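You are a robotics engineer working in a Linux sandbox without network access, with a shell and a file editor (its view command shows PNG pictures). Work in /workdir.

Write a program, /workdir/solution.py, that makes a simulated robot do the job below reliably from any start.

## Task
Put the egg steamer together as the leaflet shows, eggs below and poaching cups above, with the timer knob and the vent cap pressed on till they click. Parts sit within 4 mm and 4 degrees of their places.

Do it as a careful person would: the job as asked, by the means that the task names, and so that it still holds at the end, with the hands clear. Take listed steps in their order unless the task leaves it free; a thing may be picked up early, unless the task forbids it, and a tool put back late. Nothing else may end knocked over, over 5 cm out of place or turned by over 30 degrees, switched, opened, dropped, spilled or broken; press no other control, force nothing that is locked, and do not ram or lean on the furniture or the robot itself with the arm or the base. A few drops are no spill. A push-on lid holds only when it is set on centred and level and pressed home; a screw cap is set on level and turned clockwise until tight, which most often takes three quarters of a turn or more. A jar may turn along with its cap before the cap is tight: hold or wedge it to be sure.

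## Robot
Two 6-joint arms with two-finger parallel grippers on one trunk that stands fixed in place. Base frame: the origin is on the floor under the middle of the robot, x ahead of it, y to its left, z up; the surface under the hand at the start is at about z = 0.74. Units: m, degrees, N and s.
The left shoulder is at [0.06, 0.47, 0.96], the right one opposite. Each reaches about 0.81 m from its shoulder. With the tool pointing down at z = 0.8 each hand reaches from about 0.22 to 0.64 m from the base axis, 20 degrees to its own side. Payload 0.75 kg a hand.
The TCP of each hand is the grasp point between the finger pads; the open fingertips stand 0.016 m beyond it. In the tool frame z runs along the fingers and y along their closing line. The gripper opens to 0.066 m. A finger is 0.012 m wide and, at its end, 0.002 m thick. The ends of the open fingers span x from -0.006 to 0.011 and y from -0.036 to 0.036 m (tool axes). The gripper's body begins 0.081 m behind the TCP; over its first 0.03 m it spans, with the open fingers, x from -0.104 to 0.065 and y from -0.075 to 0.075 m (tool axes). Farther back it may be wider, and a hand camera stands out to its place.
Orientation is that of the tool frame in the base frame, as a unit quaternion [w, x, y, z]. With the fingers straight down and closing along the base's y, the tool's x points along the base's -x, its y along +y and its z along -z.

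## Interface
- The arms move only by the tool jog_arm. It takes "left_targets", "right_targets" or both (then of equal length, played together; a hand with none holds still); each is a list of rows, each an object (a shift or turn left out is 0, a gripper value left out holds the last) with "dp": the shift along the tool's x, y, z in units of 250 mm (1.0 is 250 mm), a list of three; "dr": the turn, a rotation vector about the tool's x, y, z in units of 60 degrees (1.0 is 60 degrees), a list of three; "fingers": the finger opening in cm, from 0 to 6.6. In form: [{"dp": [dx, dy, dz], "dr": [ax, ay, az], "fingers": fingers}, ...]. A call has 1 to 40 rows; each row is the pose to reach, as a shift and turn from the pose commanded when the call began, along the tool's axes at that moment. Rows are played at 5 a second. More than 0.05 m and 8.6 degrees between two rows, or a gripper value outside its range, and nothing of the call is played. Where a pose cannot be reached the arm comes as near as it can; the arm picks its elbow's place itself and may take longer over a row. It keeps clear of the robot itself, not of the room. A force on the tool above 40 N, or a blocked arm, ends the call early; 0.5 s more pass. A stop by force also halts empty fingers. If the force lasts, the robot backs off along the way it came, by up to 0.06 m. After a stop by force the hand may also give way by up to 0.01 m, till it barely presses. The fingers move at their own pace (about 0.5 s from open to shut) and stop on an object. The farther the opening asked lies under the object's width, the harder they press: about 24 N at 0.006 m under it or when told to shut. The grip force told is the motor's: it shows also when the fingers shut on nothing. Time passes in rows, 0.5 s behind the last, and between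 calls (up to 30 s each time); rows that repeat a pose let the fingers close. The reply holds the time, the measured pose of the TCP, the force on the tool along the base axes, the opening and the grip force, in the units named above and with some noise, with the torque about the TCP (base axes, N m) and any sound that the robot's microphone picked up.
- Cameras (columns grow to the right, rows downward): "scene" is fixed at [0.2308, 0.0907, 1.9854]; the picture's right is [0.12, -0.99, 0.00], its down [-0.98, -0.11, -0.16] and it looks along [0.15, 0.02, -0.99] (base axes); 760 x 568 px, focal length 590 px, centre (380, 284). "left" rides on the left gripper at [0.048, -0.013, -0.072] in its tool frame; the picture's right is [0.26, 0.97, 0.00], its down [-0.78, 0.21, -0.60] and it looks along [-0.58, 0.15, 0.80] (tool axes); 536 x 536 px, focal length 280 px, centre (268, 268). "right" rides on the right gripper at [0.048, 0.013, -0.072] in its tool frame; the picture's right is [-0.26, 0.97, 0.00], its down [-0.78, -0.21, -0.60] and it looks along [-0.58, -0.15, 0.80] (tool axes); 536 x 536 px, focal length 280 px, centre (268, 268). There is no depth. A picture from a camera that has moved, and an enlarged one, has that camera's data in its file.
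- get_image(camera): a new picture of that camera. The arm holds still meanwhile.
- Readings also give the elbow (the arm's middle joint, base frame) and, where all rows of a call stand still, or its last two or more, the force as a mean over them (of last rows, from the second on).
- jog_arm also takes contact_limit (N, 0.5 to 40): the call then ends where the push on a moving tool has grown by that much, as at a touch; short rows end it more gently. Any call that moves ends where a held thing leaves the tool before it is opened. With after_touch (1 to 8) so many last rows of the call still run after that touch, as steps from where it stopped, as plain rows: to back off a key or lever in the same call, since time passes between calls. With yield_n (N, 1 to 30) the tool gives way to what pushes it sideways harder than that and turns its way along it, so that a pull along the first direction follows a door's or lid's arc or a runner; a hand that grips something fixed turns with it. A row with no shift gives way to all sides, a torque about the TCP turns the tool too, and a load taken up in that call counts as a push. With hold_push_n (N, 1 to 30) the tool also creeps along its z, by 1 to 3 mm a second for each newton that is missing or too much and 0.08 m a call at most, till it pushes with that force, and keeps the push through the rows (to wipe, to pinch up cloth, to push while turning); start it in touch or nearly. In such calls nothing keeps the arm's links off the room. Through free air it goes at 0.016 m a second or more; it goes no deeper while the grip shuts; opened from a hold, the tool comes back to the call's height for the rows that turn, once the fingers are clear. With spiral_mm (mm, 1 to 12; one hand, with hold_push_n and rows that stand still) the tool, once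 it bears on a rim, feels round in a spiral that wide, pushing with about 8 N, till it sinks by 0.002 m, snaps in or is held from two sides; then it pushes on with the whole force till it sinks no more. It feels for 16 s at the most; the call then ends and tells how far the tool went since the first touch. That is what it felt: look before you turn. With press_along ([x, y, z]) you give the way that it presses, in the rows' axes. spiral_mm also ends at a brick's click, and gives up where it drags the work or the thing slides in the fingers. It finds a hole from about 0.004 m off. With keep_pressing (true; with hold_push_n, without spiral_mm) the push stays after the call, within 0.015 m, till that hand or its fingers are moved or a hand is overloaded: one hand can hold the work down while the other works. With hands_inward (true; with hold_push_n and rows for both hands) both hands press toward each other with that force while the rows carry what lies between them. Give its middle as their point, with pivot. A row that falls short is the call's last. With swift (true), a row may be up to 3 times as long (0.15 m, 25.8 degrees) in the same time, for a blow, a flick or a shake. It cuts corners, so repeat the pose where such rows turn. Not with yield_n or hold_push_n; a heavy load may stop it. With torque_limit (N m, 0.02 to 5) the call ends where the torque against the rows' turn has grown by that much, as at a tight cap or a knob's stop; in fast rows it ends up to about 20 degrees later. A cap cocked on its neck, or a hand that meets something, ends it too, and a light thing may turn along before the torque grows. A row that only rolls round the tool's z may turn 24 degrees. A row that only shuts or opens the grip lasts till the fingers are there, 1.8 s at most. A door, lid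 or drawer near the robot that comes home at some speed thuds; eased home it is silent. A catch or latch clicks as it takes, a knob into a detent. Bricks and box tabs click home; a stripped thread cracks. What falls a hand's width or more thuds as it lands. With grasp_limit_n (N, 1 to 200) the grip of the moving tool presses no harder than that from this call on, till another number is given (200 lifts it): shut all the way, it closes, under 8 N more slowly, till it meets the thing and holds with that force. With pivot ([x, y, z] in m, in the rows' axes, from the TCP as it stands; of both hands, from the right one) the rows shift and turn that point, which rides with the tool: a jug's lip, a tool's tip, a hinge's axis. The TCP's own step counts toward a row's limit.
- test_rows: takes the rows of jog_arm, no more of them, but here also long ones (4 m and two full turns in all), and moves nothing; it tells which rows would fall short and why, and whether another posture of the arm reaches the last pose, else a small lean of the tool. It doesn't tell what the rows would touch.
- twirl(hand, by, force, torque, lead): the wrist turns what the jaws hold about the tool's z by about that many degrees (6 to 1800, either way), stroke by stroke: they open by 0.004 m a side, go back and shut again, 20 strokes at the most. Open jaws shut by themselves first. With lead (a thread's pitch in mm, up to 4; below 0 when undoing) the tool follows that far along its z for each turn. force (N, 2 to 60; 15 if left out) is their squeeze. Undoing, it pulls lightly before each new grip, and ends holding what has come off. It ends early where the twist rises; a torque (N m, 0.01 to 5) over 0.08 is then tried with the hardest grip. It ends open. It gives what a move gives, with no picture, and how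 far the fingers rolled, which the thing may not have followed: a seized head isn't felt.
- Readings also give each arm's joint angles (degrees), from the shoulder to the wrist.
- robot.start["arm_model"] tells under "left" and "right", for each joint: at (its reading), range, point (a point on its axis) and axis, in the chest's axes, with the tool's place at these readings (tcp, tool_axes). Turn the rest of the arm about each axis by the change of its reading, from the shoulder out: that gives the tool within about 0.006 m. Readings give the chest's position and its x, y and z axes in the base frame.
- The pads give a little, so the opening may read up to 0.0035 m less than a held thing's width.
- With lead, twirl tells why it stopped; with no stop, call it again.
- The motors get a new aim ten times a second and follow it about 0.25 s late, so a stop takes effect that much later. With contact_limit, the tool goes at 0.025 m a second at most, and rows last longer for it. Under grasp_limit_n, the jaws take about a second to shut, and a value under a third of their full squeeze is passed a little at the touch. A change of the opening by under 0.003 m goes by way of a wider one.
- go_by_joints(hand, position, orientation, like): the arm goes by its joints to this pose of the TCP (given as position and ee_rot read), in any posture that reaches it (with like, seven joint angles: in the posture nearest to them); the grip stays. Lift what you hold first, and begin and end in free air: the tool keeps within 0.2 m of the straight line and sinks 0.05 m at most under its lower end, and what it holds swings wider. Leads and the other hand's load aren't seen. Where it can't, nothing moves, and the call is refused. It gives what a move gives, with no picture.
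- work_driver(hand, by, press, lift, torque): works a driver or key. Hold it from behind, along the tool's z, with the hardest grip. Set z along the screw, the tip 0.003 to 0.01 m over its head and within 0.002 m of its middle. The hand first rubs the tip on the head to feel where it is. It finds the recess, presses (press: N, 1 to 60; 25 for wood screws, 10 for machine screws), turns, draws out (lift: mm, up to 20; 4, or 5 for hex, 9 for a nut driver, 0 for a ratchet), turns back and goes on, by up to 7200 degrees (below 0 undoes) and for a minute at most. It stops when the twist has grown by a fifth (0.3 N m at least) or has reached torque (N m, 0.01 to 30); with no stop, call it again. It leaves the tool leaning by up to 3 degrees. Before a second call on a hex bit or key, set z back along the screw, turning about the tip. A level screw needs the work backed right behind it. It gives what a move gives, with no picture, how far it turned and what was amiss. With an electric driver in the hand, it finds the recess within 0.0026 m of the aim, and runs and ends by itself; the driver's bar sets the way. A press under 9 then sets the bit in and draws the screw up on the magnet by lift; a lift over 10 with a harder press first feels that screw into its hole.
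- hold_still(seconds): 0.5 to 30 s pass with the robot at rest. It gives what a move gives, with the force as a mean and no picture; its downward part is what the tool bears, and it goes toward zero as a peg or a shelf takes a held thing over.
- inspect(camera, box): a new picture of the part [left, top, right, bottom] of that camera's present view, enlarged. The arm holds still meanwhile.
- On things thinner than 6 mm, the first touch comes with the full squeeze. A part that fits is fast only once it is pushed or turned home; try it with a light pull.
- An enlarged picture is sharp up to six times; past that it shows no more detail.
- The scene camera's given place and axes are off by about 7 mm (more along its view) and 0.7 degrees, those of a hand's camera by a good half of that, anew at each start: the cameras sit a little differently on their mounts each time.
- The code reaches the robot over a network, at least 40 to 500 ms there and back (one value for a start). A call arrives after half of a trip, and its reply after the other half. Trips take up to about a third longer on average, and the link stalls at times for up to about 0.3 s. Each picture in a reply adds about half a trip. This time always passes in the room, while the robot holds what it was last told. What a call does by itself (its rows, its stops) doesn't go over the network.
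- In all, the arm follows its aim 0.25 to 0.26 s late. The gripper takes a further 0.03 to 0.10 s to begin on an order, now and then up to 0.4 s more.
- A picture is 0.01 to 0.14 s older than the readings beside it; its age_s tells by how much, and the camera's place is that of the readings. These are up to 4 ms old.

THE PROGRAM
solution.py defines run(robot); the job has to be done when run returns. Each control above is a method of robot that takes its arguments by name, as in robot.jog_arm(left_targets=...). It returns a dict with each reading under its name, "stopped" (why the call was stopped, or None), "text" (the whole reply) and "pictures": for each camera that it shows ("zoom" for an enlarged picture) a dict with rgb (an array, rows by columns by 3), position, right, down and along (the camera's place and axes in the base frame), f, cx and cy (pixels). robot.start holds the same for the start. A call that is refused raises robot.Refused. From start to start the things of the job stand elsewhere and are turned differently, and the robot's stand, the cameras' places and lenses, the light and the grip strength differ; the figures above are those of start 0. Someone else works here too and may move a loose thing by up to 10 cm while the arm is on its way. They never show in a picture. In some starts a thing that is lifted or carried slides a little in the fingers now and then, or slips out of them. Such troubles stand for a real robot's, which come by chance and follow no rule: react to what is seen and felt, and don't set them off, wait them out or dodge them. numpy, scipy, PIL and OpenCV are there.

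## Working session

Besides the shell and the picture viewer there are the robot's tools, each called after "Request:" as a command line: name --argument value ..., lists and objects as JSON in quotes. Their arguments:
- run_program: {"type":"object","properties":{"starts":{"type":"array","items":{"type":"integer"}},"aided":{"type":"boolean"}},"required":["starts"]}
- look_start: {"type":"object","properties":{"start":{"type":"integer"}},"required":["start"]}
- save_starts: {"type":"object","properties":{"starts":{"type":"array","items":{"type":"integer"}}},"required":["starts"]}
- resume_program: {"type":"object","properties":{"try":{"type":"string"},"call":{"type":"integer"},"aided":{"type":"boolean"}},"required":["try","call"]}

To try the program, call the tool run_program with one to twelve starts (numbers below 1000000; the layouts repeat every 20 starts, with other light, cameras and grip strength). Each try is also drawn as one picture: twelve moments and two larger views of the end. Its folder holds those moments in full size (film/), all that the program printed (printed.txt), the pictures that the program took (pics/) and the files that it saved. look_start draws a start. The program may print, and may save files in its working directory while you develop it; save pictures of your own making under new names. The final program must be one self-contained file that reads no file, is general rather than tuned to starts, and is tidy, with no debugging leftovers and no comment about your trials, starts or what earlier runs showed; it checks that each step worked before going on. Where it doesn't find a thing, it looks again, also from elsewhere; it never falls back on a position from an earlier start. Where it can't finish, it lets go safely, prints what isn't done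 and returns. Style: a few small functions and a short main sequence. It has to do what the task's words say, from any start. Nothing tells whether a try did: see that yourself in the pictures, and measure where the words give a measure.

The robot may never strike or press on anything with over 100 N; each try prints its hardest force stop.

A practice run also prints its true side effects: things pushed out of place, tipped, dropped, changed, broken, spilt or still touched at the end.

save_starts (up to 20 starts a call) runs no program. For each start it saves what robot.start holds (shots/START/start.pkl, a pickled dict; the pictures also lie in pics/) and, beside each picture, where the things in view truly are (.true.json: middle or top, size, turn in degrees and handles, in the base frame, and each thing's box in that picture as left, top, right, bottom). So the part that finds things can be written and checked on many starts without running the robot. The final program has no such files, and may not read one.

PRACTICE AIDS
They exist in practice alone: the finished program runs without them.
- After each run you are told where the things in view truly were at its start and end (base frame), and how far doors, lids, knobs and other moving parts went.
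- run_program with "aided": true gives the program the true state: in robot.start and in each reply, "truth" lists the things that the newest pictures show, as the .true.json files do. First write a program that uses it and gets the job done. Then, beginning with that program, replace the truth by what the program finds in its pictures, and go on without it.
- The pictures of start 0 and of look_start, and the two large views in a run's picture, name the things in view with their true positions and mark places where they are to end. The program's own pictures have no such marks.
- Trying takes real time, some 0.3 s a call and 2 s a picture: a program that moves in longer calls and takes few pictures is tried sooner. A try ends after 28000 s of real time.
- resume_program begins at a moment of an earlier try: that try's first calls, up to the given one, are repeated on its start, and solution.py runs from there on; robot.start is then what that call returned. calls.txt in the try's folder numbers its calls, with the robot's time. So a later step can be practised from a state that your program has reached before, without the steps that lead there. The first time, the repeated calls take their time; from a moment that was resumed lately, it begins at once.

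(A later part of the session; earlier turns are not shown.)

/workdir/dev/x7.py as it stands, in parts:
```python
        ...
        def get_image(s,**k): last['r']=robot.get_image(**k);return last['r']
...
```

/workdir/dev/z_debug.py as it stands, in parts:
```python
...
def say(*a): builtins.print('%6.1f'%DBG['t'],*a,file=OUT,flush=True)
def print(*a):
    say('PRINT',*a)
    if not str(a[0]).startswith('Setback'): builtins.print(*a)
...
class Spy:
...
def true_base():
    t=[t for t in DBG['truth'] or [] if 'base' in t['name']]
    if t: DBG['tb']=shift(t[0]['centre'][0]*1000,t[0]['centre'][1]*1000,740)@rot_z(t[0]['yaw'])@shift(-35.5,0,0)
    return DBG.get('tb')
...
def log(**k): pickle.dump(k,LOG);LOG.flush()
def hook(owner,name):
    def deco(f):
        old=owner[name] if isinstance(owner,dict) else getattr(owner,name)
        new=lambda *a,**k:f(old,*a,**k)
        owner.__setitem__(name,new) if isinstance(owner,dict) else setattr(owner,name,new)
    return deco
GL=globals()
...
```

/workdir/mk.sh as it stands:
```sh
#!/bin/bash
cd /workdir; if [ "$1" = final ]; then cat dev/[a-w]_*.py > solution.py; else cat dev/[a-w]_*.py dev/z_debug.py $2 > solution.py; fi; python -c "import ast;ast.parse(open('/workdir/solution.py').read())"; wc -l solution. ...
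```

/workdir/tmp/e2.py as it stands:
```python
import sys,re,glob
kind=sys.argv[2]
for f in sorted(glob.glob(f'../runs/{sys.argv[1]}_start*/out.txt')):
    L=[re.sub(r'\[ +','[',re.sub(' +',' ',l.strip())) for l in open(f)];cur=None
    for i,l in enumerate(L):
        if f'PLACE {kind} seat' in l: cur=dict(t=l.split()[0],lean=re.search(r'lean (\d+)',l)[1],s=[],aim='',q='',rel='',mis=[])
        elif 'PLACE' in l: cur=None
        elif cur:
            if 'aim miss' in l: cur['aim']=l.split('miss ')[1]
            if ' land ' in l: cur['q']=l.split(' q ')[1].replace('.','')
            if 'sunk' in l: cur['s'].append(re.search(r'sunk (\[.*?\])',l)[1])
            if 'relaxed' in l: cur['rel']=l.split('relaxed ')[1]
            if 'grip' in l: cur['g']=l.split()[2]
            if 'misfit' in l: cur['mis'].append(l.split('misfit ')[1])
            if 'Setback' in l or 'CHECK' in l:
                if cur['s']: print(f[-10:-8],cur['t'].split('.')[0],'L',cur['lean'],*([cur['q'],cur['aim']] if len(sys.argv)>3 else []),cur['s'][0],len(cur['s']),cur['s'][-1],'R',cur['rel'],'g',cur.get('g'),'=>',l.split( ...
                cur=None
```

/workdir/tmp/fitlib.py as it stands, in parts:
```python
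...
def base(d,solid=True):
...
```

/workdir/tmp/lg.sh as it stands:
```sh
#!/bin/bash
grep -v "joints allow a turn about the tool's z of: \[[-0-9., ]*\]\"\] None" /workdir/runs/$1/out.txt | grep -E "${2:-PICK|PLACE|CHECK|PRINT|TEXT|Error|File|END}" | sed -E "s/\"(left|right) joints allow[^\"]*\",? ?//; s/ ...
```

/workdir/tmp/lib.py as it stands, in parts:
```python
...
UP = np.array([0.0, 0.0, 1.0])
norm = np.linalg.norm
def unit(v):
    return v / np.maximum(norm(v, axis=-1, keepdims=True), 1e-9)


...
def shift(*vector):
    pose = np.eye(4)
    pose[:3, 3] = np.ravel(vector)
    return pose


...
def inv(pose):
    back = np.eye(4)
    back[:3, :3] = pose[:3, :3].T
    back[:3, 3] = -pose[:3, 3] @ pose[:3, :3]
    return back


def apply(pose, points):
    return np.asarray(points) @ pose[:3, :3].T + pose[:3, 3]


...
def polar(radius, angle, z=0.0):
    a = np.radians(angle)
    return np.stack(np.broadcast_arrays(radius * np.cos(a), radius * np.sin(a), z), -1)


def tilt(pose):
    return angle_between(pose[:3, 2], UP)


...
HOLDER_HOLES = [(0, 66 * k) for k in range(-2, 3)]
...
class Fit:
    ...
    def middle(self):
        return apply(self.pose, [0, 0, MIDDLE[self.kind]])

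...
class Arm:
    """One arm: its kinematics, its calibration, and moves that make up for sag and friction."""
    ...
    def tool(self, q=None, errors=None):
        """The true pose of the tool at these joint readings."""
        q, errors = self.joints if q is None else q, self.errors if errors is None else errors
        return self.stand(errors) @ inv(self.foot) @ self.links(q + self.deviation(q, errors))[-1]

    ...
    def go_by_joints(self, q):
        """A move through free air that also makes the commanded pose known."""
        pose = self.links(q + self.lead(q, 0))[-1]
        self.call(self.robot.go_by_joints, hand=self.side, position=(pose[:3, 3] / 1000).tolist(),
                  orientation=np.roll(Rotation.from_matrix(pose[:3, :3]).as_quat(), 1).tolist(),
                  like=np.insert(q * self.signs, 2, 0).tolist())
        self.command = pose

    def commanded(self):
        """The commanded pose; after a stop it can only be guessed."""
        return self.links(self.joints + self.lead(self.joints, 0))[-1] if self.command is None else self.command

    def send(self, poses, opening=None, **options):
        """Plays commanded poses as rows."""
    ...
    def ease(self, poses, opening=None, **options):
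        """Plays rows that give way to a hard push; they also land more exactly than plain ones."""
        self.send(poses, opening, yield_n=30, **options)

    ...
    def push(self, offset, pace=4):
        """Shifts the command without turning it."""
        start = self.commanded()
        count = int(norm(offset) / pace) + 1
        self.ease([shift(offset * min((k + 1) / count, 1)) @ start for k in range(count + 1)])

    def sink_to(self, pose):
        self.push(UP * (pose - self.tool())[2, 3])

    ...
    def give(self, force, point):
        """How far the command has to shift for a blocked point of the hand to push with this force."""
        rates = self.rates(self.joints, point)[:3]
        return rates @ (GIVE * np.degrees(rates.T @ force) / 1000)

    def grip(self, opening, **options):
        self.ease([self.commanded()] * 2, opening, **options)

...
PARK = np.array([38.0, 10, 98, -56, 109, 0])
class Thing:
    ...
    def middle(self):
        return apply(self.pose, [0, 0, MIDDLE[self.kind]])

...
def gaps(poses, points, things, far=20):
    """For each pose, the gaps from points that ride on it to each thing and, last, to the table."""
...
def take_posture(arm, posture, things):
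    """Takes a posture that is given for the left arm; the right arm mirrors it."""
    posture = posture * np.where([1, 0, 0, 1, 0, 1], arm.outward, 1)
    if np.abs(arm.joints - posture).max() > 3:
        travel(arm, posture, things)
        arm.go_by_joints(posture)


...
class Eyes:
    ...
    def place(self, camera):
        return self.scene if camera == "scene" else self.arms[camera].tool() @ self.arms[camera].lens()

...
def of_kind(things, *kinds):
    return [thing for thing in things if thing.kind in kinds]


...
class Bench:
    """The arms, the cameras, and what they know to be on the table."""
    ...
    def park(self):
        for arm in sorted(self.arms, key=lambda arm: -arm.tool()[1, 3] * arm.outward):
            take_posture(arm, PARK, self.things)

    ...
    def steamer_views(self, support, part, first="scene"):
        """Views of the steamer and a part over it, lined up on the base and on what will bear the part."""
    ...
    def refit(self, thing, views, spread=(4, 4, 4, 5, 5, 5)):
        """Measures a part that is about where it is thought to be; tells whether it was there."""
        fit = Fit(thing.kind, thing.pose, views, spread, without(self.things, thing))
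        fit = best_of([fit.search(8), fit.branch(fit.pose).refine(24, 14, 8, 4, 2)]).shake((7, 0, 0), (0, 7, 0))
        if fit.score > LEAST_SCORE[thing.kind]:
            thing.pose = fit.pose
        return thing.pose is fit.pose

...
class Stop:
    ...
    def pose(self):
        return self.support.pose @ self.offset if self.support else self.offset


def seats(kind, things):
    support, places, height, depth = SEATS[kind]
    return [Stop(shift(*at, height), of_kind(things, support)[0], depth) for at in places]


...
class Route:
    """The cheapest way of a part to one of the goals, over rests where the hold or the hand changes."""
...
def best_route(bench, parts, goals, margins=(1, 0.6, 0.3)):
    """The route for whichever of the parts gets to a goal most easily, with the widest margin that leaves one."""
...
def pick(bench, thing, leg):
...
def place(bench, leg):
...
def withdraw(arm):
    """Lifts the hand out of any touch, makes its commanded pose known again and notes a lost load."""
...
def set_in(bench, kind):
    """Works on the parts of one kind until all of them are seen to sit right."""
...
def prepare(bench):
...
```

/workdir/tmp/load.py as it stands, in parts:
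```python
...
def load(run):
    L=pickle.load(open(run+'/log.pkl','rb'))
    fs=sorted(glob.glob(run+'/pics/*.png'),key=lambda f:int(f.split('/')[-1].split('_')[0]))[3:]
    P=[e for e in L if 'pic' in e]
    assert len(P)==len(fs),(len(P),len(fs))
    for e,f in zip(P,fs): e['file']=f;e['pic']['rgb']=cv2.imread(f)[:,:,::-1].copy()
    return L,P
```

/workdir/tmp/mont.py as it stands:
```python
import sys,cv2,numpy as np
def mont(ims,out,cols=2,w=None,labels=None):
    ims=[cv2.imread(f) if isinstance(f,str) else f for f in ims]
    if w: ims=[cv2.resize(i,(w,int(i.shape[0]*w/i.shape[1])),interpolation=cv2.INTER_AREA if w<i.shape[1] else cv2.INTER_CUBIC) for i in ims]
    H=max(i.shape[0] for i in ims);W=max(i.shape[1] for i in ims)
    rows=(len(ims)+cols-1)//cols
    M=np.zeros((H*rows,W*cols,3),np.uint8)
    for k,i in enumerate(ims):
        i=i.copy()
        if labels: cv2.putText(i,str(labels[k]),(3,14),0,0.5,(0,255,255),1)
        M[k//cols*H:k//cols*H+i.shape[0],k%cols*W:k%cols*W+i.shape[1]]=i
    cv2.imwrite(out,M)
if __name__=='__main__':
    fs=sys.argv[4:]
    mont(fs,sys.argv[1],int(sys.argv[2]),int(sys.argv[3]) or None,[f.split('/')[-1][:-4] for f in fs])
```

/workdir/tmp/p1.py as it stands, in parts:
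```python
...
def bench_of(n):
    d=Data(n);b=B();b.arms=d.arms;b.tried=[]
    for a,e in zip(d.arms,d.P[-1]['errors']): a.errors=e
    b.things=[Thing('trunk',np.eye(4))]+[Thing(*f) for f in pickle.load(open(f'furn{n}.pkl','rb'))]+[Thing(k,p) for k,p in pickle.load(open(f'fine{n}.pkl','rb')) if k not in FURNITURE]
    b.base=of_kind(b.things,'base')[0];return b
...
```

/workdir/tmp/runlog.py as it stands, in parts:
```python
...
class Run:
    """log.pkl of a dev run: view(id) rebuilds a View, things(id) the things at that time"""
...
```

```bash
cd /workdir
cd tmp; cat > t.py <<'EOF'
from runlog import *
R=Run('019_start22');print([t for t in R.picks[5]['truth'] if 'egg' in t['name']][:2]);print([(p['call'],round(p['t'])) for p in R.picks]);print(R.start.keys())
EOF
NOCAT=1 python t.py; ./lg.sh 019_start21 . 170 | awk '$1>317 && $1<425' | grep -v anchor | cut -c1-150
```

```text
[{'name': 'egg rack', 'centre': [0.531, 0.031, 0.811], 'size': [0.15, 0.15, 0.062], 'yaw': -161.0, 'tilt': 0, 'foot_top_z': [0.78, 0.842]}, {'name': 'brown egg', 'centre': [0.372, 0.139, 0.78], 'size': [0.04, 0.042, 0.057], 'yaw': 131.0, 'tilt': 0, 'foot_top_z': [0.752, 0.809]}]
[(115, 191), (161, 298), (208, 345), (247, 428), (286, 497), (314, 561), (349, 627), (379, 684), (409, 740), (441, 815), (471, 870), (506, 938), (540, 996), (574, 1054), (605, 1121), (644, 1183), (675, 1250), (723, 1332), (769, 1409), (853, 1533), (915, 1638)]
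dict_keys(['stopped', 'text', 'time', 'left_position', 'left_ee_rot', 'left_contact_force', 'left_wrist_torque', 'left_gripper_width', 'left_finger_force', 'left_joint angles', 'left_elbow', 'right_position', 'right_ee_rot', 'right_contact_force', 'right_wrist_torque', 'right_gripper_width', 'right_finger_force', 'right_joint angles', 'right_elbow', 'chest position', 'chest axes', 'truth', 'pictures', 'arm_model'])
 318.8 refit knob True 0.76 [73. 80. 75.] moved [-0.1 0.3 -0.8 -1.6 2.4 0. ] [94, 95, 96] d007
 318.8 misfit [0. 0. -0.3] tilt 0.4
 318.8 CHECK knob True [0.4]
 318.8 PICK beaker right [353. -46. 781.] tilt 0 lean 33 call 162 cpu 80
 330.6 refit beaker True 0.70 [70.] moved [0.2 0.3 -0.4 0.1 0. -0. ] [98] d008
 334.1 land 1 miss [0.2 -0.5 0.5] q [44. 50. 66. 30. 79. -118.]
 335.5 sunk [-0.2 -1.2 -0.8] F [-0.1, -0.7, 1.4]
 336.7 grip 0 ->37.2 33.0
 338.6 TEXT 168 jog_arm ['heard: thud, thud'] None
 338.6 PLACE beaker seat [613. -44. 762.] tilt 0 lean 33 call 168
 346.9 refit beaker True 0.53 [49. 60. 58.] moved [-1.4 1.6 0.6 -0.4 1.2 0. ] err [-0.6 0.3 0.9] tilt 1.3/0 [99, 100, 101] d009
 346.9 aim miss [-2.2 2.5 30.9] [-0.4 1.2 -0. ]
 362.9 land 7 miss [-2.7 -1.5 -4.7] q [38. 60. 43. -3. 44. 5.]
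 362.9 PRINT Setback: the hand does not settle
 362.9 withdraw from [610.3 -46. 823.6] F [-6.9, -6.6, 1.3]
 365.6 PLACE beaker seat [614. -44. 762.] tilt 0 lean 34 call 181
 367.8 refit beaker True 0.50 [47. 51. 53.] moved [0. 0.1 0. 0.4 -0.1 -0. ] err [-0.4 -0.1 0.5] tilt 0.3/1 [102, 103, 104] d010
 367.8 aim miss [-1.4 0.5 27.5] [0.3 -0. 0. ]
 383.7 land 7 miss [-0.5 0.9 0.6] q [35. 63. 36. 13. 50. -23.]
 383.7 refit beaker True 0.50 [51. 48. 51.] moved [0.2 0. -0.2 0.2 -0.2 0. ] err [-0.3 0.4 0.4] tilt 0.1/0 [105, 106, 107] d011
 383.7 aim miss [-0.2 0.9 16.4] [0. -0.1 0. ]
 389.7 land 2 miss [-0.3 -0. 0.5] q [35. 63. 37. 12. 50. -23.]
 389.7 refit beaker True 0.50 [50. 47. 53.] moved [-0.3 -0.1 -0. -0.2 0.3 -0. ] err [-0.6 0.5 0.5] tilt 0.4/0 [108, 109, 110] d012
 389.7 aim miss [-0.8 -0.3 16.5] [-0.4 0.2 -0. ]
 403.6 land 6 miss [0.1 -0.2 -1.6] q [35. 62. 38. 12. 49. -23.]
 403.6 refit beaker True 0.53 [51. 50. 58.] moved [-0. -0.1 0.1 -0. 0.1 -0. ] err [0. 0.3 0.5] tilt 0.1/1 [111, 112, 113] d013
 403.6 aim miss [0. -0.2 14.5] [-0.2 -0. -0. ]
 407.0 sunk [-0. -0. 1.7] F [1.8, 0.7, 1.6]
 408.1 sunk [-0.2 -0. 1. ] F [-6.2, -4.9, 5.8]
 409.1 sunk [0.5 0.5 1.2] F [-3.9, -3.1, 4.2]
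 410.1 sunk [0.4 0.5 1.4] F [-6.2, -4.5, 5.0]
 411.1 relaxed [0.1 0.6 0.9] [-0. -0. -0.2]
 412.4 grip 57 ->56.9 0.0
 421.8 identify cup [287.7 268.6 761.3] 0.57 [58. 52. 66.] err [-0.7 -1. -0.1] tilt 83.3/84 [115, 116, 117] d014
 421.8 identify egg [450.2 -63.9 778.8] 0.11 [10. 13. 8.] err [-33.6 -1. 19. ] tilt 33.6/89 [118, 119, 120] d015
 421.8 identify egg [483.2 -63.2 760.6] 0.70 [77. 64. 69.] err [0. 0. 0.4] tilt 88.7/89 [121, 122, 123] d016
 421.8 identify egg [328.6 185.4 779.9] 0.08 [10. 5. 10.] err [-92.6 -10.6 -1.2] tilt 75.6/0 [124, 125, 126] d017
 421.8 identify egg [756.5 127.4 763.1] 0.20 [20. 15. 24.] err [146.7 -164.8 3.3] tilt 34.4/89 [127, 128, 129] d018
 421.8 identify egg [407.9 266.2 784.1] 0.14 [25. 8. 9.] err [-13.2 70.5 3. ] tilt 64.9/0 [130, 131, 132] d019
 421.8 identify egg [397.7 490.8 780.2] 0.19 [22. 0. 16.] err [-213. 197.1 19.8] tilt 69.1/89 [133, 134, 135] d020
 421.8 identify egg [782.3 155.5 758.7] 0.27 [39. 15. 29.] err [172.4 -137.1 -1.1] tilt 31.3/89 [136, 137, 138] d021
 421.8 identify egg [756.4 156. 767.3] 0.21 [20. 19. 23.] err [145.8 -136.3 7.2] tilt 70.5/89 [139, 140, 141] d022
 421.8 refit beaker True 0.57 [62. 55. 54.] moved [0.8 0.2 -0.1 -0. 0. -0. ] err [-0.1 0.2 0.8] tilt 0.1/0 [142, 143, 144] d023
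 421.8 misfit [-0.7 0.9 0.8] tilt 0.1
 421.8 CHECK beaker True [1.4]
 421.8 identify egg [757.3 128.6 768.7] 0.23 [23. 21. 24.] err [147.1 -163.6 9. ] tilt 42.1/89 [146, 147, 148] d024
 421.8 identify egg [781.9 155.6 759. ] 0.28 [40. 17. 27.] err [172.1 -136.7 -0.7] tilt 30.2/89 [149, 150, 151] d025
 421.8 identify egg [407.9 266. 785. ] 0.14 [25. 10. 6.] err [-13.2 70.4 3.6] tilt 65.6/0 [152, 153, 154] d026
 421.8 identify egg [676.5 350.4 752.8] 0.16 [19. 14. 13.] err [66.3 57.5 -7.8] tilt 101.2/89 [155, 156, 157] d027
 421.8 PICK rack left [368. 471. 769.] tilt 7 lean 17 call 262 cpu 109
```

```bash
cd /workdir/tmp; cat > e4.py <<'EOF'
from runlog import *
for f in sorted(glob.glob('../runs/01[3789]_start*/log.pkl'),key=lambda f:f[-10:]):
    name=f.split('/')[-2];R=Run(name)
    for e0 in [t for t in R.start['truth'] if t['name']=='brown egg' and t['tilt']<60 and t['centre'][2]<.7795]:
        c=np.array(e0['centre']);s='%s %s:'%(name,(c*1000).round());last=None
        for v in R.V.values():
            if v['camera']!='scene' or not v['truth']: continue
            E=[t for t in v['truth'] if t['name']=='brown egg']
            if not E: continue
            t=min(E,key=lambda t:norm(t['centre']-c))
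            if norm(t['centre']-c)>.004 and len(E)<5: continue
            if t['tilt']!=last: s+=' %d:%d'%(v['t'],t['tilt']);last=t['tilt']
            if t['tilt']>55 or norm(t['centre']-c)>.03: s+=' moved %s'%((t['centre']-c)*1000).round();break
        print(s)
EOF
NOCAT=1 python e4.py; head -30 data.py
```

```text
013_start20 [474. 181. 767.]: 11:17
019_start20 [474. 181. 767.]: 12:17 632:0 moved [-52.   8.  14.]
019_start21 [325. 180. 778.]: 13:0 moved [97.  9.  3.]
019_start21 [449. -77. 778.]: 13:0 346:89 moved [ 36.   8. -18.]
013_start22 [424. 187. 766.]: 11:39 512:40 633:41
013_start22 [298. -29. 778.]: 11:0 512:61 moved [26. 10. -4.]
013_start22 [ 327. -185.  778.]: 11:0 512:89 moved [25. 40. -8.]
013_start22 [433. 283. 778.]: 11:0 512:89 moved [-4. 38. -8.]
018_start22 [424. 187. 766.]: 13:39 300:40 419:89 moved [  5. 134.   4.]
018_start22 [298. -29. 778.]: 13:0 300:61 moved [26. 10. -4.]
018_start22 [ 327. -185.  778.]: 13:0 300:89 moved [20. 58. -8.]
018_start22 [433. 283. 778.]: 13:0 300:89 moved [-4. 38. -8.]
019_start22 [424. 187. 766.]: 13:39 324:40 461:89 moved [  5. 134.   4.]
019_start22 [298. -29. 778.]: 13:0 324:60 moved [26. 10. -4.]
019_start22 [ 327. -185.  778.]: 13:0 324:89 moved [39. 43. -8.]
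019_start22 [433. 283. 778.]: 13:0 324:89 moved [-4. 38. -8.]
import pickle,sys,time,glob,os
os.system('cat /workdir/dev/[a-w]_*.py > /workdir/tmp/lib.py') if not os.environ.get('NOCAT') else 0
from lib import *
import lib
from mont import mont
np.set_printoptions(precision=1,suppress=True,linewidth=200)
KIND={'steamer base':'base','egg rack':'rack','brown egg':'egg','steam ring':'ring','poaching tier':'tier','poaching cup':'cup','domed lid':'lid','water beaker':'beaker','vent cap':'cap'}
HALF={'rack':31,'egg':28.5,'ring':30,'tier':28,'cup':15,'lid':46.5,'beaker':30,'cap':8,'knob':10}
class Data:
    def __init__(s,n):
        run=sorted(glob.glob(f'/workdir/runs/01[01]_start{n}'))[0];L=pickle.load(open(run+'/log.pkl','rb'));s.end=L[-1];s.P=L[:-1];s.start=s.end['start']
        fs=sorted(glob.glob(run+'/pics/*.png'),key=lambda f:int(f.split('/')[-1].split('_')[0]))[3:];assert len(fs)==len(s.P)
        for e,f in zip(s.P,fs): e['file']=f
        if n==25: s.P[-1]['errors']=pickle.load(open('/workdir/tmp/err25.pkl','rb')) if os.path.exists('/workdir/tmp/err25.pkl') else s.P[-1]['errors']
        s.arms=[Arm(s,x) for x in('left','right')];s.G=s.end['gauge'];s.base=Thing('base',s.end['base'])
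        s.truth=[dict(t,kind=KIND[t['name']],c=apply(s.G,np.array(t['centre'])*1000)) for t in s.tag('whole2')[0]['truth'] if t['name'] in KIND]
    def tag(s,t): return [e for e in s.P if e['tag']==t]
    def view(s,e):
        v=View(dict(e['pic'],rgb=cv2.imread(e['file'])[:,:,::-1]))
        for a,q,er,o in zip(s.arms,e['q'],s.P[-1]['errors'],e['opening']):
            a.joints,a.errors,a.opening=q,er,o
            if a.side==e['cam']: v.pose=a.tool()@a.lens();v.blockers.append((fingers_shape(round(o)),a.tool()))
            else: v.blockers+=a.bodies()
        if e['cam']=='scene': v.pose=s.end['scene']
        return v
def draw(v,items,gain=1):
    im=np.uint8(np.clip((v.rgb-8)*gain,0,255))[:,:,::-1].copy()
    for kind,pose,*o in items:
        rows=v.visible(SHAPES[kind],pose,*o)
        for p in v.project(apply(pose,rows[:,:3])): cv2.circle(im,tuple(np.int32(p*16)),12,(0,255,0),-1,cv2.LINE_AA,4)Traceback (most recent call last):
  File "/workdir/tmp/e4.py", line 3, in <module>
    name=f.split('/')[-2];R=Run(name)
                            ~~~^^^^^^
  File "/workdir/tmp/runlog.py", line 10, in __init__
    s.start=s.L[0]['start'];s.V={e['id']:e for e in s.L if e['what']=='view'};s.picks=[e for e in s.L if e['what']=='pick']
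            ~~~~~~^^^^^^^^^
TypeError: list indices must be integers or slices, not str
```

```bash
cd /workdir/tmp; sed -i 's/01\[3789\]/01[89]/' e4.py; sed -i "s/^    for e0 in/    print(name,[(l.split()[0],l.split()[2]) for l in open(f.replace('log.pkl','out.txt')) if 'PICK' in l][:5])\n    for e0 in/" e4.py; NOCAT=1 python e4.py | sed "s/[(),']//g"; cat > t.py <<'EOF'
from p1 import *
for n in range(20,40):
    b=bench_of(n);tr=of_kind(b.things,'tray')[0];s=''
    def on(t):
        g=gaps([t.pose],t.shape.skin,of_kind(b.things,'tray','board'))[0];return ''.join(c for c,x in zip('Tbbt',g) if x<2.5)
    for e in of_kind(b.things,'egg'):
        h=min(norm(apply(tr.pose,[(*a,0) for a in HOLDER_HOLES])[:,:2]-e.middle[:2],axis=1))<10
        if tilt(e.pose)<70 and not h: s+=' %s%s/%d'%(on(e),e.middle[:2].round(),tilt(e.pose))
    print(n,'knob',on(of_kind(b.things,'knob')[0]),'beaker',on(of_kind(b.things,'beaker')[0]),'rack',on(of_kind(b.things,'rack')[0]),'|',s)
EOF
NOCAT=1 python t.py
```

```text
019_start20 [203.8 knob 333.0 beaker 382.1 beaker 432.1 rack 531.2 rack]
019_start20 [474. 181. 767.]: 12:17 632:0 moved [-52.   8.  14.]
019_start21 [208.9 knob 318.8 beaker 421.8 rack]
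019_start21 [325. 180. 778.]: 13:0 moved [97.  9.  3.]
019_start21 [449. -77. 778.]: 13:0 346:89 moved [ 36.   8. -18.]
018_start22 [181.6 knob 274.4 beaker 333.6 rack 389.2 egg 468.9 egg]
018_start22 [424. 187. 766.]: 13:39 300:40 419:89 moved [  5. 134.   4.]
018_start22 [298. -29. 778.]: 13:0 300:61 moved [26. 10. -4.]
018_start22 [ 327. -185.  778.]: 13:0 300:89 moved [20. 58. -8.]
018_start22 [433. 283. 778.]: 13:0 300:89 moved [-4. 38. -8.]
019_start22 [191.4 knob 298.5 beaker 345.3 rack 427.9 egg 497.3 egg]
019_start22 [424. 187. 766.]: 13:39 324:40 461:89 moved [  5. 134.   4.]
019_start22 [298. -29. 778.]: 13:0 324:60 moved [26. 10. -4.]
019_start22 [ 327. -185.  778.]: 13:0 324:89 moved [39. 43. -8.]
019_start22 [433. 283. 778.]: 13:0 324:89 moved [-4. 38. -8.]
018_start24 [173.3 knob 276.4 beaker 320.2 rack 382.6 egg 439.2 egg]
018_start24 [370. 226. 778.]: 13:0 347:89 moved [-6. 38. -8.]
018_start24 [579. 181. 768.]: 13:0 465:105 moved [ 63. -24.  -8.]
019_start24 [181.5 knob 389.1 beaker 440.0 rack 505.4 egg 594.3 egg]
019_start24 [370. 226. 778.]: 13:0 467:89 moved [-7. 38. -8.]
019_start24 [579. 181. 768.]: 13:0 615:105 moved [ 63. -24.  -8.]
018_start25 [191.5 knob 288.8 beaker 342.9 rack 388.0 egg 438.4 egg]
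019_start26 [208.7 knob 344.1 beaker 391.3 rack 441.4 rack 511.6 egg]
019_start26 [683.  55. 768.]: 14:0 moved [ -18. -152.   46.]
018_start27 [170.6 knob 276.0 beaker 320.6 rack 372.9 egg 439.9 egg]
018_start27 [453. 266. 778.]: 13:0 349:105 moved [ 7. 44. -8.]
019_start28 [204.9 knob 322.2 beaker 391.6 rack 450.9 egg 513.5 egg]
019_start28 [ 352. -212.  778.]: 13:0 moved [ 70. 335.   3.]
019_start34 [177.6 knob 261.9 knob 350.7 beaker 399.4 cup 429.7 cup]
019_start34 [587. 248. 778.]: 12:0 508:89 moved [-37.   7.  -8.]
019_start34 [624. 130. 768.]: 12:0 984:1 moved [ -43. -211.   47.]
019_start36 [188.7 knob]
019_start36 [ 486. -234.  767.]: 13:17
20 knob T beaker t rack b |  Tt[476. 170.]/16
21 knob t beaker T rack bt |  T[324. 186.]/0 T[448. -71.]/0
22 knob b beaker T rack b |  Tt[422. 180.]/39 T[295. -35.]/0 T[ 324. -191.]/0 b[430. 276.]/0
23 knob T beaker Tt rack b | 
24 knob T beaker T rack b |  b[366. 227.]/0 t[574. 182.]/0
25 knob T beaker T rack b | 
26 knob b beaker T rack b |  t[685.  54.]/1
27 knob t beaker T rack bt |  b[448. 268.]/0
28 knob T beaker t rack bt |  b[ 349. -213.]/0
29 knob t beaker T rack b |  t[553. 183.]/0
30 knob t beaker T rack b |  t[557. 168.]/0 Tt[422. 161.]/44 t[655.  37.]/1 Tb[ 310. -220.]/26
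31 knob t beaker T rack b | 
32 knob t beaker T rack bt |  T[344. -55.]/0
33 knob t beaker b rack b |  t[689. 332.]/0 b[396. 414.]/1 t[604. 267.]/0 T[398. -68.]/0
34 knob T beaker t rack b |  b[587. 243.]/0 t[623. 124.]/1
35 knob T beaker t rack b |  T[355. -70.]/0 T[ 331. -166.]/0
36 knob T beaker T rack b |  t[ 481. -231.]/16
37 knob T beaker T rack b |  Tt[465. 119.]/28 T[368.  60.]/56 Tt[ 456. -267.]/61
38 knob t beaker t rack b |  b[546. 335.]/0 t[609. 264.]/0
39 knob t beaker T rack b |  T[347.  -1.]/0 T[ 422. -272.]/0
```

```bash
cd /workdir
cat > dev/x10.py <<'EOF'

X=dict(off=np.zeros(3),s=0,line='')
def off_axis(stop,base): return np.zeros(3)
@hook(GL,'aim')
def _(old,b,arm,stop): return shift(X['off'])@old(b,arm,stop)
def ttilt(arm,pic=True):
    r=arm.robot.get_image(camera=arm.side) if pic else arm.reply
    c=apply(true_base()@inv(DBG['bench'].base.pose)@X['seat'].pose,[0,0,28]);E=[t for t in r.get('truth') or [] if t['name']=='brown egg' and norm(np.array(t['centre'])*1000-c)<25]
    return E[0]['tilt'] if E else None
def note(arm,tag,pose): X['line']+=' %s%s'%(tag,(arm.tool()-pose)[:3,3])
def light(arm,pose):
    arm.sink_to(shift(0,0,1.5)@pose);lag=0
    for _ in range(4):
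        if (arm.tool()-pose)[2,3]<0.1 or lag>2.5: break
        arm.sink_to(shift(0,0,-0.8)@pose);lag+=(arm.tool()-pose)[2,3]+0.8
def touch_down(arm,pose):
    light(arm,pose)
    if arm.load.kind!='egg' or 'seat' not in X: return
    s=X['s'];p=arm.grasp[:3,3];note(arm,'t',pose);per=arm.give(-UP,p)
    if s==1: arm.push(4*per)
    if s==2: arm.push(8*per);note(arm,'p',pose);arm.push(-7*per)
    if s==3:
        arm.push(4*per);c=arm.commanded()
        arm.ease([shift(polar(2.5*(1-k/16),k*75))@c for k in range(17)]+[c]);note(arm,'p',pose);arm.push(-3*per)
    if s==4: arm.push(3*per)
    if s in(4,6):
        arm.grip(0,grasp_limit_n=4);arm.grip(0,grasp_limit_n=1);X['line']+=' f%.1f w%.1f'%(arm.reply[arm.side+'_finger_force'],arm.opening)
    if s==5:
        c=arm.commanded();arm.send([c]*3,hold_push_n=4,spiral_mm=1.5,press_along=(-c[2,:3]).tolist())
    if s: note(arm,'e',pose)
    X['line']+=' F%s held %s/%s'%(np.array(arm.reply[arm.side+'_contact_force']).round(),ttilt(arm,False),ttilt(arm));X['pose']=pose
Arm.touch_down=touch_down
@hook(Arm,'glide')
def _(old,arm,*a):
    if 'pose' in X:
        note(arm,'o',X.pop('pose'));X['line']+=' open %s/%s'%(ttilt(arm,False),ttilt(arm))
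    old(arm,*a)
def run(robot):
  log(what='start',start={k:v for k,v in robot.start.items()})
  try:
    b=Bench(Spy(robot));prepare(b);set_in(b,'rack');S=seats('egg',b.things);k0=int(b.base.pose[0,3]*10);egg=None;t0=DBG['t']
    for k in range(14):
        if DBG['t']>t0+700: break
        try:
            b.tried=[];seat=X['seat']=S[(k//3+k0)%5]
            r=min((Route(b,e,[seat],[],0.6) for e in ([egg] if egg else of_kind(b.things,'egg'))),key=lambda r:r.cost)
            if not r.legs: continue
            egg=r.thing;L=r.legs[0];arm=L.arm;egg.seated=False;take_posture(arm.other,PARK,b.things)
            X['s']=(k+k0)%7;X['off']=0.8*unit(np.cross(L.last[:3,1],UP))*(-1)**k;X['line']='S%d L%d off%s'%(X['s'],180-tilt(L.last),X['off'][:2])
            pick(b,egg,L);place(b,L);arm.go_by_joints(arm.joints)
            b.refit(egg,b.steamer_views(seat.support,egg));say('RESULT',X['line'],'end %s %.1f'%(ttilt(arm,False),tilt(egg.pose)),np.degrees(egg.pose[:2,2]))
        except Setback as e:
            say('RESULT',X['line'],e);X.pop('pose',0)
            if arm.load:
                if 'go in' not in str(e):
                    withdraw(arm)
                    with contextlib.suppress(Setback): X['s']=0;X['off']*=0;place(b,best_route(b,[egg],S,[.3]).legs[0])
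                if arm.load: arm.load=None;arm.grip(58)
            withdraw(arm);b.park();b.refit(egg,b.steamer_views(seat.support,egg))
  except Exception: say(traceback.format_exc());builtins.print(traceback.format_exc()[-300:])
EOF
./mk.sh dev dev/x10.py
```

```text
2010 solution.py
```

Request:
run_program --starts '[23,25,27,29,31,37]' --aided true

```text
start 23: the program ran to its end; ended at 982 s after 596 calls; force stops 0; side effects: none; picture: runs/020_start23/film.png
truly, at the start (base frame, m): steamer base middle [0.58, 0.095, 0.772], turned -90.0 degrees; egg rack middle [0.394, 0.533, 0.781], turned -89.0 degrees; brown egg middle [0.609, 0.286, 0.76], turned 92.0 degrees; brown egg middle [0.494, 0.31, 0.76], turned 167.0 degrees; brown egg middle [0.422, 0.173, 0.781], turned -90.0 degrees; brown egg middle [0.422, 0.107, 0.781], turned -90.0 degrees; brown egg middle [0.394, -0.044, 0.77], turned 177.0 degrees; steam ring middle [0.638, 0.485, 0.78], turned 172.0 degrees; poaching tier middle [0.417, -0.23, 0.778], turned -90.0 degrees; poaching cup middle [0.573, 0.252, 0.755], turned -90.0 degrees; poaching cup middle [0.364, 0.402, 0.765], turned 34.0 degrees; poaching cup middle [0.449, -0.098, 0.765], turned 16.0 degrees; poaching cup middle [0.308, 0.002, 0.761], turned 92.0 degrees; domed lid middle [0.613, -0.23, 0.796], turned -90.0 degrees; water beaker middle [0.302, 0.158, 0.77], turned -166.0 degrees; vent cap middle [0.58, -0.075, 0.748], turned 142.0 degrees
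truly, at the end (base frame, m): steamer base middle [0.58, 0.095, 0.772], turned -90.0 degrees; egg rack middle [0.58, 0.132, 0.811], turned -88.0 degrees; brown egg middle [0.609, 0.286, 0.76], turned 92.0 degrees; brown egg middle [0.494, 0.31, 0.76], turned 167.0 degrees; brown egg middle [0.596, 0.086, 0.814], turned 106.0 degrees; brown egg middle [0.422, 0.107, 0.781], turned -90.0 degrees; brown egg middle [0.394, -0.044, 0.77], turned 177.0 degrees; steam ring middle [0.638, 0.485, 0.78], turned 172.0 degrees; poaching tier middle [0.417, -0.23, 0.778], turned -90.0 degrees; poaching cup middle [0.364, 0.402, 0.765], turned 34.0 degrees; poaching cup middle [0.449, -0.098, 0.765], turned 16.0 degrees; poaching cup middle [0.308, 0.002, 0.761], turned 92.0 degrees; domed lid middle [0.613, -0.23, 0.796], turned -90.0 degrees; water beaker middle [0.302, 0.158, 0.77], turned -166.0 degrees; vent cap middle [0.58, -0.075, 0.748], turned 142.0 degrees; timer knob middle [0.328, 0.072, 0.76], turned 101.0 degrees

start 25: the program ran to its end; ended at 915 s after 578 calls; force stops 0; side effects: none; picture: runs/020_start25/film.png
truly, at the start (base frame, m): steamer base middle [0.58, 0.045, 0.772], turned -90.0 degrees; egg rack middle [0.395, 0.437, 0.781], turned 5.0 degrees; brown egg middle [0.46, 0.293, 0.761], turned 73.0 degrees; brown egg middle [0.642, 0.255, 0.76], turned -100.0 degrees; brown egg middle [0.405, 0.125, 0.781], turned -89.0 degrees; brown egg middle [0.627, -0.155, 0.76], turned -159.0 degrees; brown egg middle [0.408, -0.007, 0.781], turned -89.0 degrees; steam ring middle [0.613, 0.42, 0.78], turned -90.0 degrees; poaching tier middle [0.417, -0.28, 0.778], turned -90.0 degrees; poaching cup middle [0.36, 0.309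, 0.764], turned 41.0 degrees; poaching cup middle [0.336, 0.178, 0.765], turned -89.0 degrees; poaching cup middle [0.338, 0.1, 0.765], turned -89.0 degrees; poaching cup middle [0.32, 0.014, 0.765], turned 34.0 degrees; domed lid middle [0.613, -0.28, 0.796], turned -90.0 degrees; water beaker middle [0.311, -0.056, 0.78], turned 10.0 degrees; vent cap middle [0.518, -0.137, 0.748], turned -48.0 degrees
truly, at the end (base frame, m): steamer base middle [0.58, 0.045, 0.772], turned -90.0 degrees; egg rack middle [0.578, 0.082, 0.811], turned -90.0 degrees; brown egg middle [0.46, 0.292, 0.76], turned 72.0 degrees; brown egg middle [0.642, 0.255, 0.76], turned -100.0 degrees; brown egg middle [0.405, 0.125, 0.781], turned -89.0 degrees; brown egg middle [0.627, -0.155, 0.76], turned -159.0 degrees; brown egg middle [0.538, 0.111, 0.814], turned -31.0 degrees; steam ring middle [0.613, 0.42, 0.78], turned -90.0 degrees; poaching tier middle [0.417, -0.28, 0.778], turned -90.0 degrees; poaching cup middle [0.36, 0.309, 0.764], turned 41.0 degrees; poaching cup middle [0.336, 0.178, 0.765], turned -89.0 degrees; poaching cup middle [0.338, 0.1, 0.765], turned -89.0 degrees; poaching cup middle [0.321, 0.014, 0.765], turned 34.0 degrees; domed lid middle [0.613, -0.28, 0.796], turned -90.0 degrees; water beaker middle [0.311, -0.056, 0.78], turned 11.0 degrees; vent cap middle [0.518, -0.137, 0.748], turned -48.0 degrees

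start 27: the program ran to its end; ended at 848 s after 580 calls; force stops 0; side effects: none; picture: runs/020_start27/film.png
truly, at the start (base frame, m): steamer base middle [0.58, -0.055, 0.772], turned -90.0 degrees; egg rack middle [0.392, 0.418, 0.778], turned -4.0 degrees; brown egg middle [0.554, 0.122, 0.76], turned -77.0 degrees; brown egg middle [0.408, -0.2, 0.77], turned 77.0 degrees; brown egg middle [0.453, 0.266, 0.778], turned 38.0 degrees; brown egg middle [0.422, -0.043, 0.781], turned -90.0 degrees; brown egg middle [0.624, -0.277, 0.761], turned 10.0 degrees; steam ring middle [0.613, 0.32, 0.78], turned -90.0 degrees; poaching tier middle [0.424, -0.42, 0.778], turned -95.0 degrees; poaching cup middle [0.49, 0.151, 0.755], turned 159.0 degrees; poaching cup middle [0.323, 0.246, 0.765], turned 108.0 degrees; poaching cup middle [0.344, 0.145, 0.765], turned -119.0 degrees; poaching cup middle [0.351, 0.012, 0.765], turned -11.0 degrees; domed lid middle [0.641, -0.474, 0.795], turned 175.0 degrees; water beaker middle [0.383, -0.245, 0.78], turned -101.0 degrees; vent cap middle [0.499, -0.225, 0.748], turned -42.0 degrees
truly, at the end (base frame, m): steamer base middle [0.58, -0.055, 0.772], turned -90.0 degrees; egg rack middle [0.58, -0.018, 0.811], turned 180.0 degrees; brown egg middle [0.554, 0.122, 0.76], turned -77.0 degrees; brown egg middle [0.408, -0.2, 0.77], turned 77.0 degrees; brown egg middle [0.459, 0.304, 0.77], turned -6.0 degrees; brown egg middle [0.627, -0.034, 0.814], turned -96.0 degrees; brown egg middle [0.624, -0.277, 0.761], turned 10.0 degrees; steam ring middle [0.613, 0.32, 0.78], turned -90.0 degrees; poaching tier middle [0.424, -0.42, 0.778], turned -95.0 degrees; poaching cup middle [0.49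, 0.151, 0.755], turned 159.0 degrees; poaching cup middle [0.323, 0.246, 0.765], turned 108.0 degrees; poaching cup middle [0.344, 0.145, 0.765], turned -119.0 degrees; poaching cup middle [0.351, 0.012, 0.765], turned -11.0 degrees; domed lid middle [0.641, -0.474, 0.795], turned 175.0 degrees; water beaker middle [0.383, -0.245, 0.78], turned -101.0 degrees; vent cap middle [0.499, -0.225, 0.748], turned -42.0 degrees

start 29: the program ran to its end; ended at 978 s after 616 calls; force stops 0; side effects: none; picture: runs/020_start29/film.png
truly, at the start (base frame, m): steamer base middle [0.58, -0.055, 0.772], turned -90.0 degrees; egg rack middle [0.385, 0.312, 0.781], turned 65.0 degrees; brown egg middle [0.643, 0.194, 0.76], turned -158.0 degrees; brown egg middle [0.416, 0.077, 0.781], turned -88.0 degrees; brown egg middle [0.419, 0.011, 0.781], turned -88.0 degrees; brown egg middle [0.638, 0.139, 0.76], turned -161.0 degrees; brown egg middle [0.562, 0.181, 0.768], turned -169.0 degrees; steam ring middle [0.613, 0.32, 0.78], turned -90.0 degrees; poaching tier middle [0.419, -0.406, 0.778], turned -91.0 degrees; poaching cup middle [0.325, 0.068, 0.765], turned 92.0 degrees; poaching cup middle [0.526, 0.114, 0.755], turned 92.0 degrees; poaching cup middle [0.434, -0.22, 0.765], turned -17.0 degrees; poaching cup middle [0.355, -0.094, 0.765], turned -88.0 degrees; domed lid middle [0.63, -0.426, 0.796], turned 99.0 degrees; water beaker middle [0.318, 0.145, 0.78], turned 160.0 degrees; vent cap middle [0.607, -0.225, 0.748], turned -106.0 degrees
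truly, at the end (base frame, m): steamer base middle [0.58, -0.055, 0.772], turned -90.0 degrees; egg rack middle [0.58, -0.022, 0.811], turned -100.0 degrees; brown egg middle [0.643, 0.194, 0.76], turned -158.0 degrees; brown egg middle [0.416, 0.077, 0.781], turned -88.0 degrees; brown egg middle [0.419, 0.011, 0.781], turned -88.0 degrees; brown egg middle [0.638, 0.139, 0.76], turned -161.0 degrees; brown egg middle [0.629, -0.031, 0.815], turned 116.0 degrees; steam ring middle [0.613, 0.32, 0.78], turned -90.0 degrees; poaching tier middle [0.419, -0.406, 0.778], turned -91.0 degrees; poaching cup middle [0.325, 0.068, 0.765], turned 92.0 degrees; poaching cup middle [0.526, 0.114, 0.755], turned 92.0 degrees; poaching cup middle [0.434, -0.22, 0.765], turned -17.0 degrees; poaching cup middle [0.355, -0.094, 0.765], turned -88.0 degrees; domed lid middle [0.63, -0.426, 0.796], turned 99.0 degrees; water beaker middle [0.318, 0.145, 0.78], turned 160.0 degrees; vent cap middle [0.607, -0.225, 0.748], turned -106.0 degrees

start 31: the program ran to its end; ended at 1026 s after 583 calls; force stops 0; side effects: none; picture: runs/020_start31/film.png
truly, at the start (base frame, m): steamer base middle [0.575, -0.054, 0.772], turned -87.0 degrees; egg rack middle [0.369, 0.335, 0.781], turned 10.0 degrees; brown egg middle [0.659, 0.262, 0.77], turned 178.0 degrees; brown egg middle [0.506, 0.112, 0.76], turned -119.0 degrees; brown egg middle [0.643, 0.195, 0.76], turned 111.0 degrees; brown egg middle [0.565, 0.162, 0.76], turned -165.0 degrees; brown egg middle [0.422, -0.109, 0.781], turned -90.0 degrees; steam ring middle [0.608, 0.418, 0.78], turned 79.0 degrees; poaching tier middle [0.415, -0.415, 0.778], turned -92.0 degrees; poaching cup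 middle [0.305, 0.152, 0.76], turned 14.0 degrees; poaching cup middle [0.327, 0.077, 0.765], turned -21.0 degrees; poaching cup middle [0.305, -0.034, 0.76], turned -32.0 degrees; poaching cup middle [0.433, -0.242, 0.765], turned 159.0 degrees; domed lid middle [0.617, -0.455, 0.796], turned -174.0 degrees; water beaker middle [0.328, -0.16, 0.78], turned -101.0 degrees; vent cap middle [0.688, -0.247, 0.748], turned -33.0 degrees
truly, at the end (base frame, m): steamer base middle [0.575, -0.054, 0.772], turned -87.0 degrees; egg rack middle [0.571, -0.019, 0.811], turned -155.0 degrees; brown egg middle [0.659, 0.262, 0.77], turned 178.0 degrees; brown egg middle [0.506, 0.112, 0.76], turned -119.0 degrees; brown egg middle [0.643, 0.195, 0.76], turned 111.0 degrees; brown egg middle [0.565, 0.162, 0.76], turned -165.0 degrees; brown egg middle [0.534, -0.053, 0.814], turned -13.0 degrees; steam ring middle [0.608, 0.418, 0.78], turned 78.0 degrees; poaching tier middle [0.415, -0.415, 0.778], turned -92.0 degrees; poaching cup middle [0.305, 0.152, 0.76], turned 14.0 degrees; poaching cup middle [0.328, 0.078, 0.765], turned -20.0 degrees; poaching cup middle [0.306, -0.034, 0.76], turned -31.0 degrees; poaching cup middle [0.434, -0.241, 0.765], turned 159.0 degrees; domed lid middle [0.617, -0.455, 0.796], turned -174.0 degrees; water beaker middle [0.329, -0.16, 0.78], turned -101.0 degrees; vent cap middle [0.688, -0.247, 0.748], turned -33.0 degrees

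start 37: the program ran to its end; ended at 1023 s after 623 calls; force stops 0; side effects: none; picture: runs/020_start37/film.png
truly, at the start (base frame, m): steamer base middle [0.58, -0.055, 0.772], turned -90.0 degrees; egg rack middle [0.379, 0.372, 0.781], turned 109.0 degrees; brown egg middle [0.472, 0.122, 0.767], turned -140.0 degrees; brown egg middle [0.375, 0.063, 0.774], turned -131.0 degrees; brown egg middle [0.532, -0.26, 0.761], turned -40.0 degrees; brown egg middle [0.463, -0.264, 0.764], turned 104.0 degrees; brown egg middle [0.527, 0.148, 0.76], turned -88.0 degrees; steam ring middle [0.615, 0.299, 0.78], turned -162.0 degrees; poaching tier middle [0.386, -0.391, 0.778], turned -3.0 degrees; poaching cup middle [0.455, 0.211, 0.763], turned 151.0 degrees; poaching cup middle [0.304, 0.176, 0.76], turned 121.0 degrees; poaching cup middle [0.354, -0.001, 0.765], turned -90.0 degrees; poaching cup middle [0.354, -0.079, 0.765], turned -90.0 degrees; domed lid middle [0.613, -0.38, 0.796], turned -90.0 degrees; water beaker middle [0.339, -0.225, 0.78], turned -57.0 degrees; vent cap middle [0.619, -0.234, 0.748], turned 100.0 degrees
truly, at the end (base frame, m): steamer base middle [0.58, -0.055, 0.772], turned -90.0 degrees; egg rack middle [0.58, -0.022, 0.811], turned -170.0 degrees; brown egg middle [0.589, -0.071, 0.814], turned 101.0 degrees; brown egg middle [0.375, 0.063, 0.774], turned -130.0 degrees; brown egg middle [0.532, -0.26, 0.761], turned -40.0 degrees; brown egg middle [0.463, -0.264, 0.764], turned 104.0 degrees; brown egg middle [0.527, 0.148, 0.76], turned -88.0 degrees; steam ring middle [0.615, 0.299, 0.78], turned -162.0 degrees; poaching tier middle [0.386, -0.391, 0.778], turned -3.0 degrees; poaching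 cup middle [0.455, 0.211, 0.763], turned 151.0 degrees; poaching cup middle [0.304, 0.176, 0.76], turned 121.0 degrees; poaching cup middle [0.354, -0.001, 0.765], turned -90.0 degrees; poaching cup middle [0.354, -0.079, 0.765], turned -90.0 degrees; domed lid middle [0.613, -0.38, 0.796], turned -90.0 degrees; water beaker middle [0.339, -0.225, 0.78], turned -57.0 degrees; vent cap middle [0.619, -0.234, 0.748], turned 100.0 degrees
```

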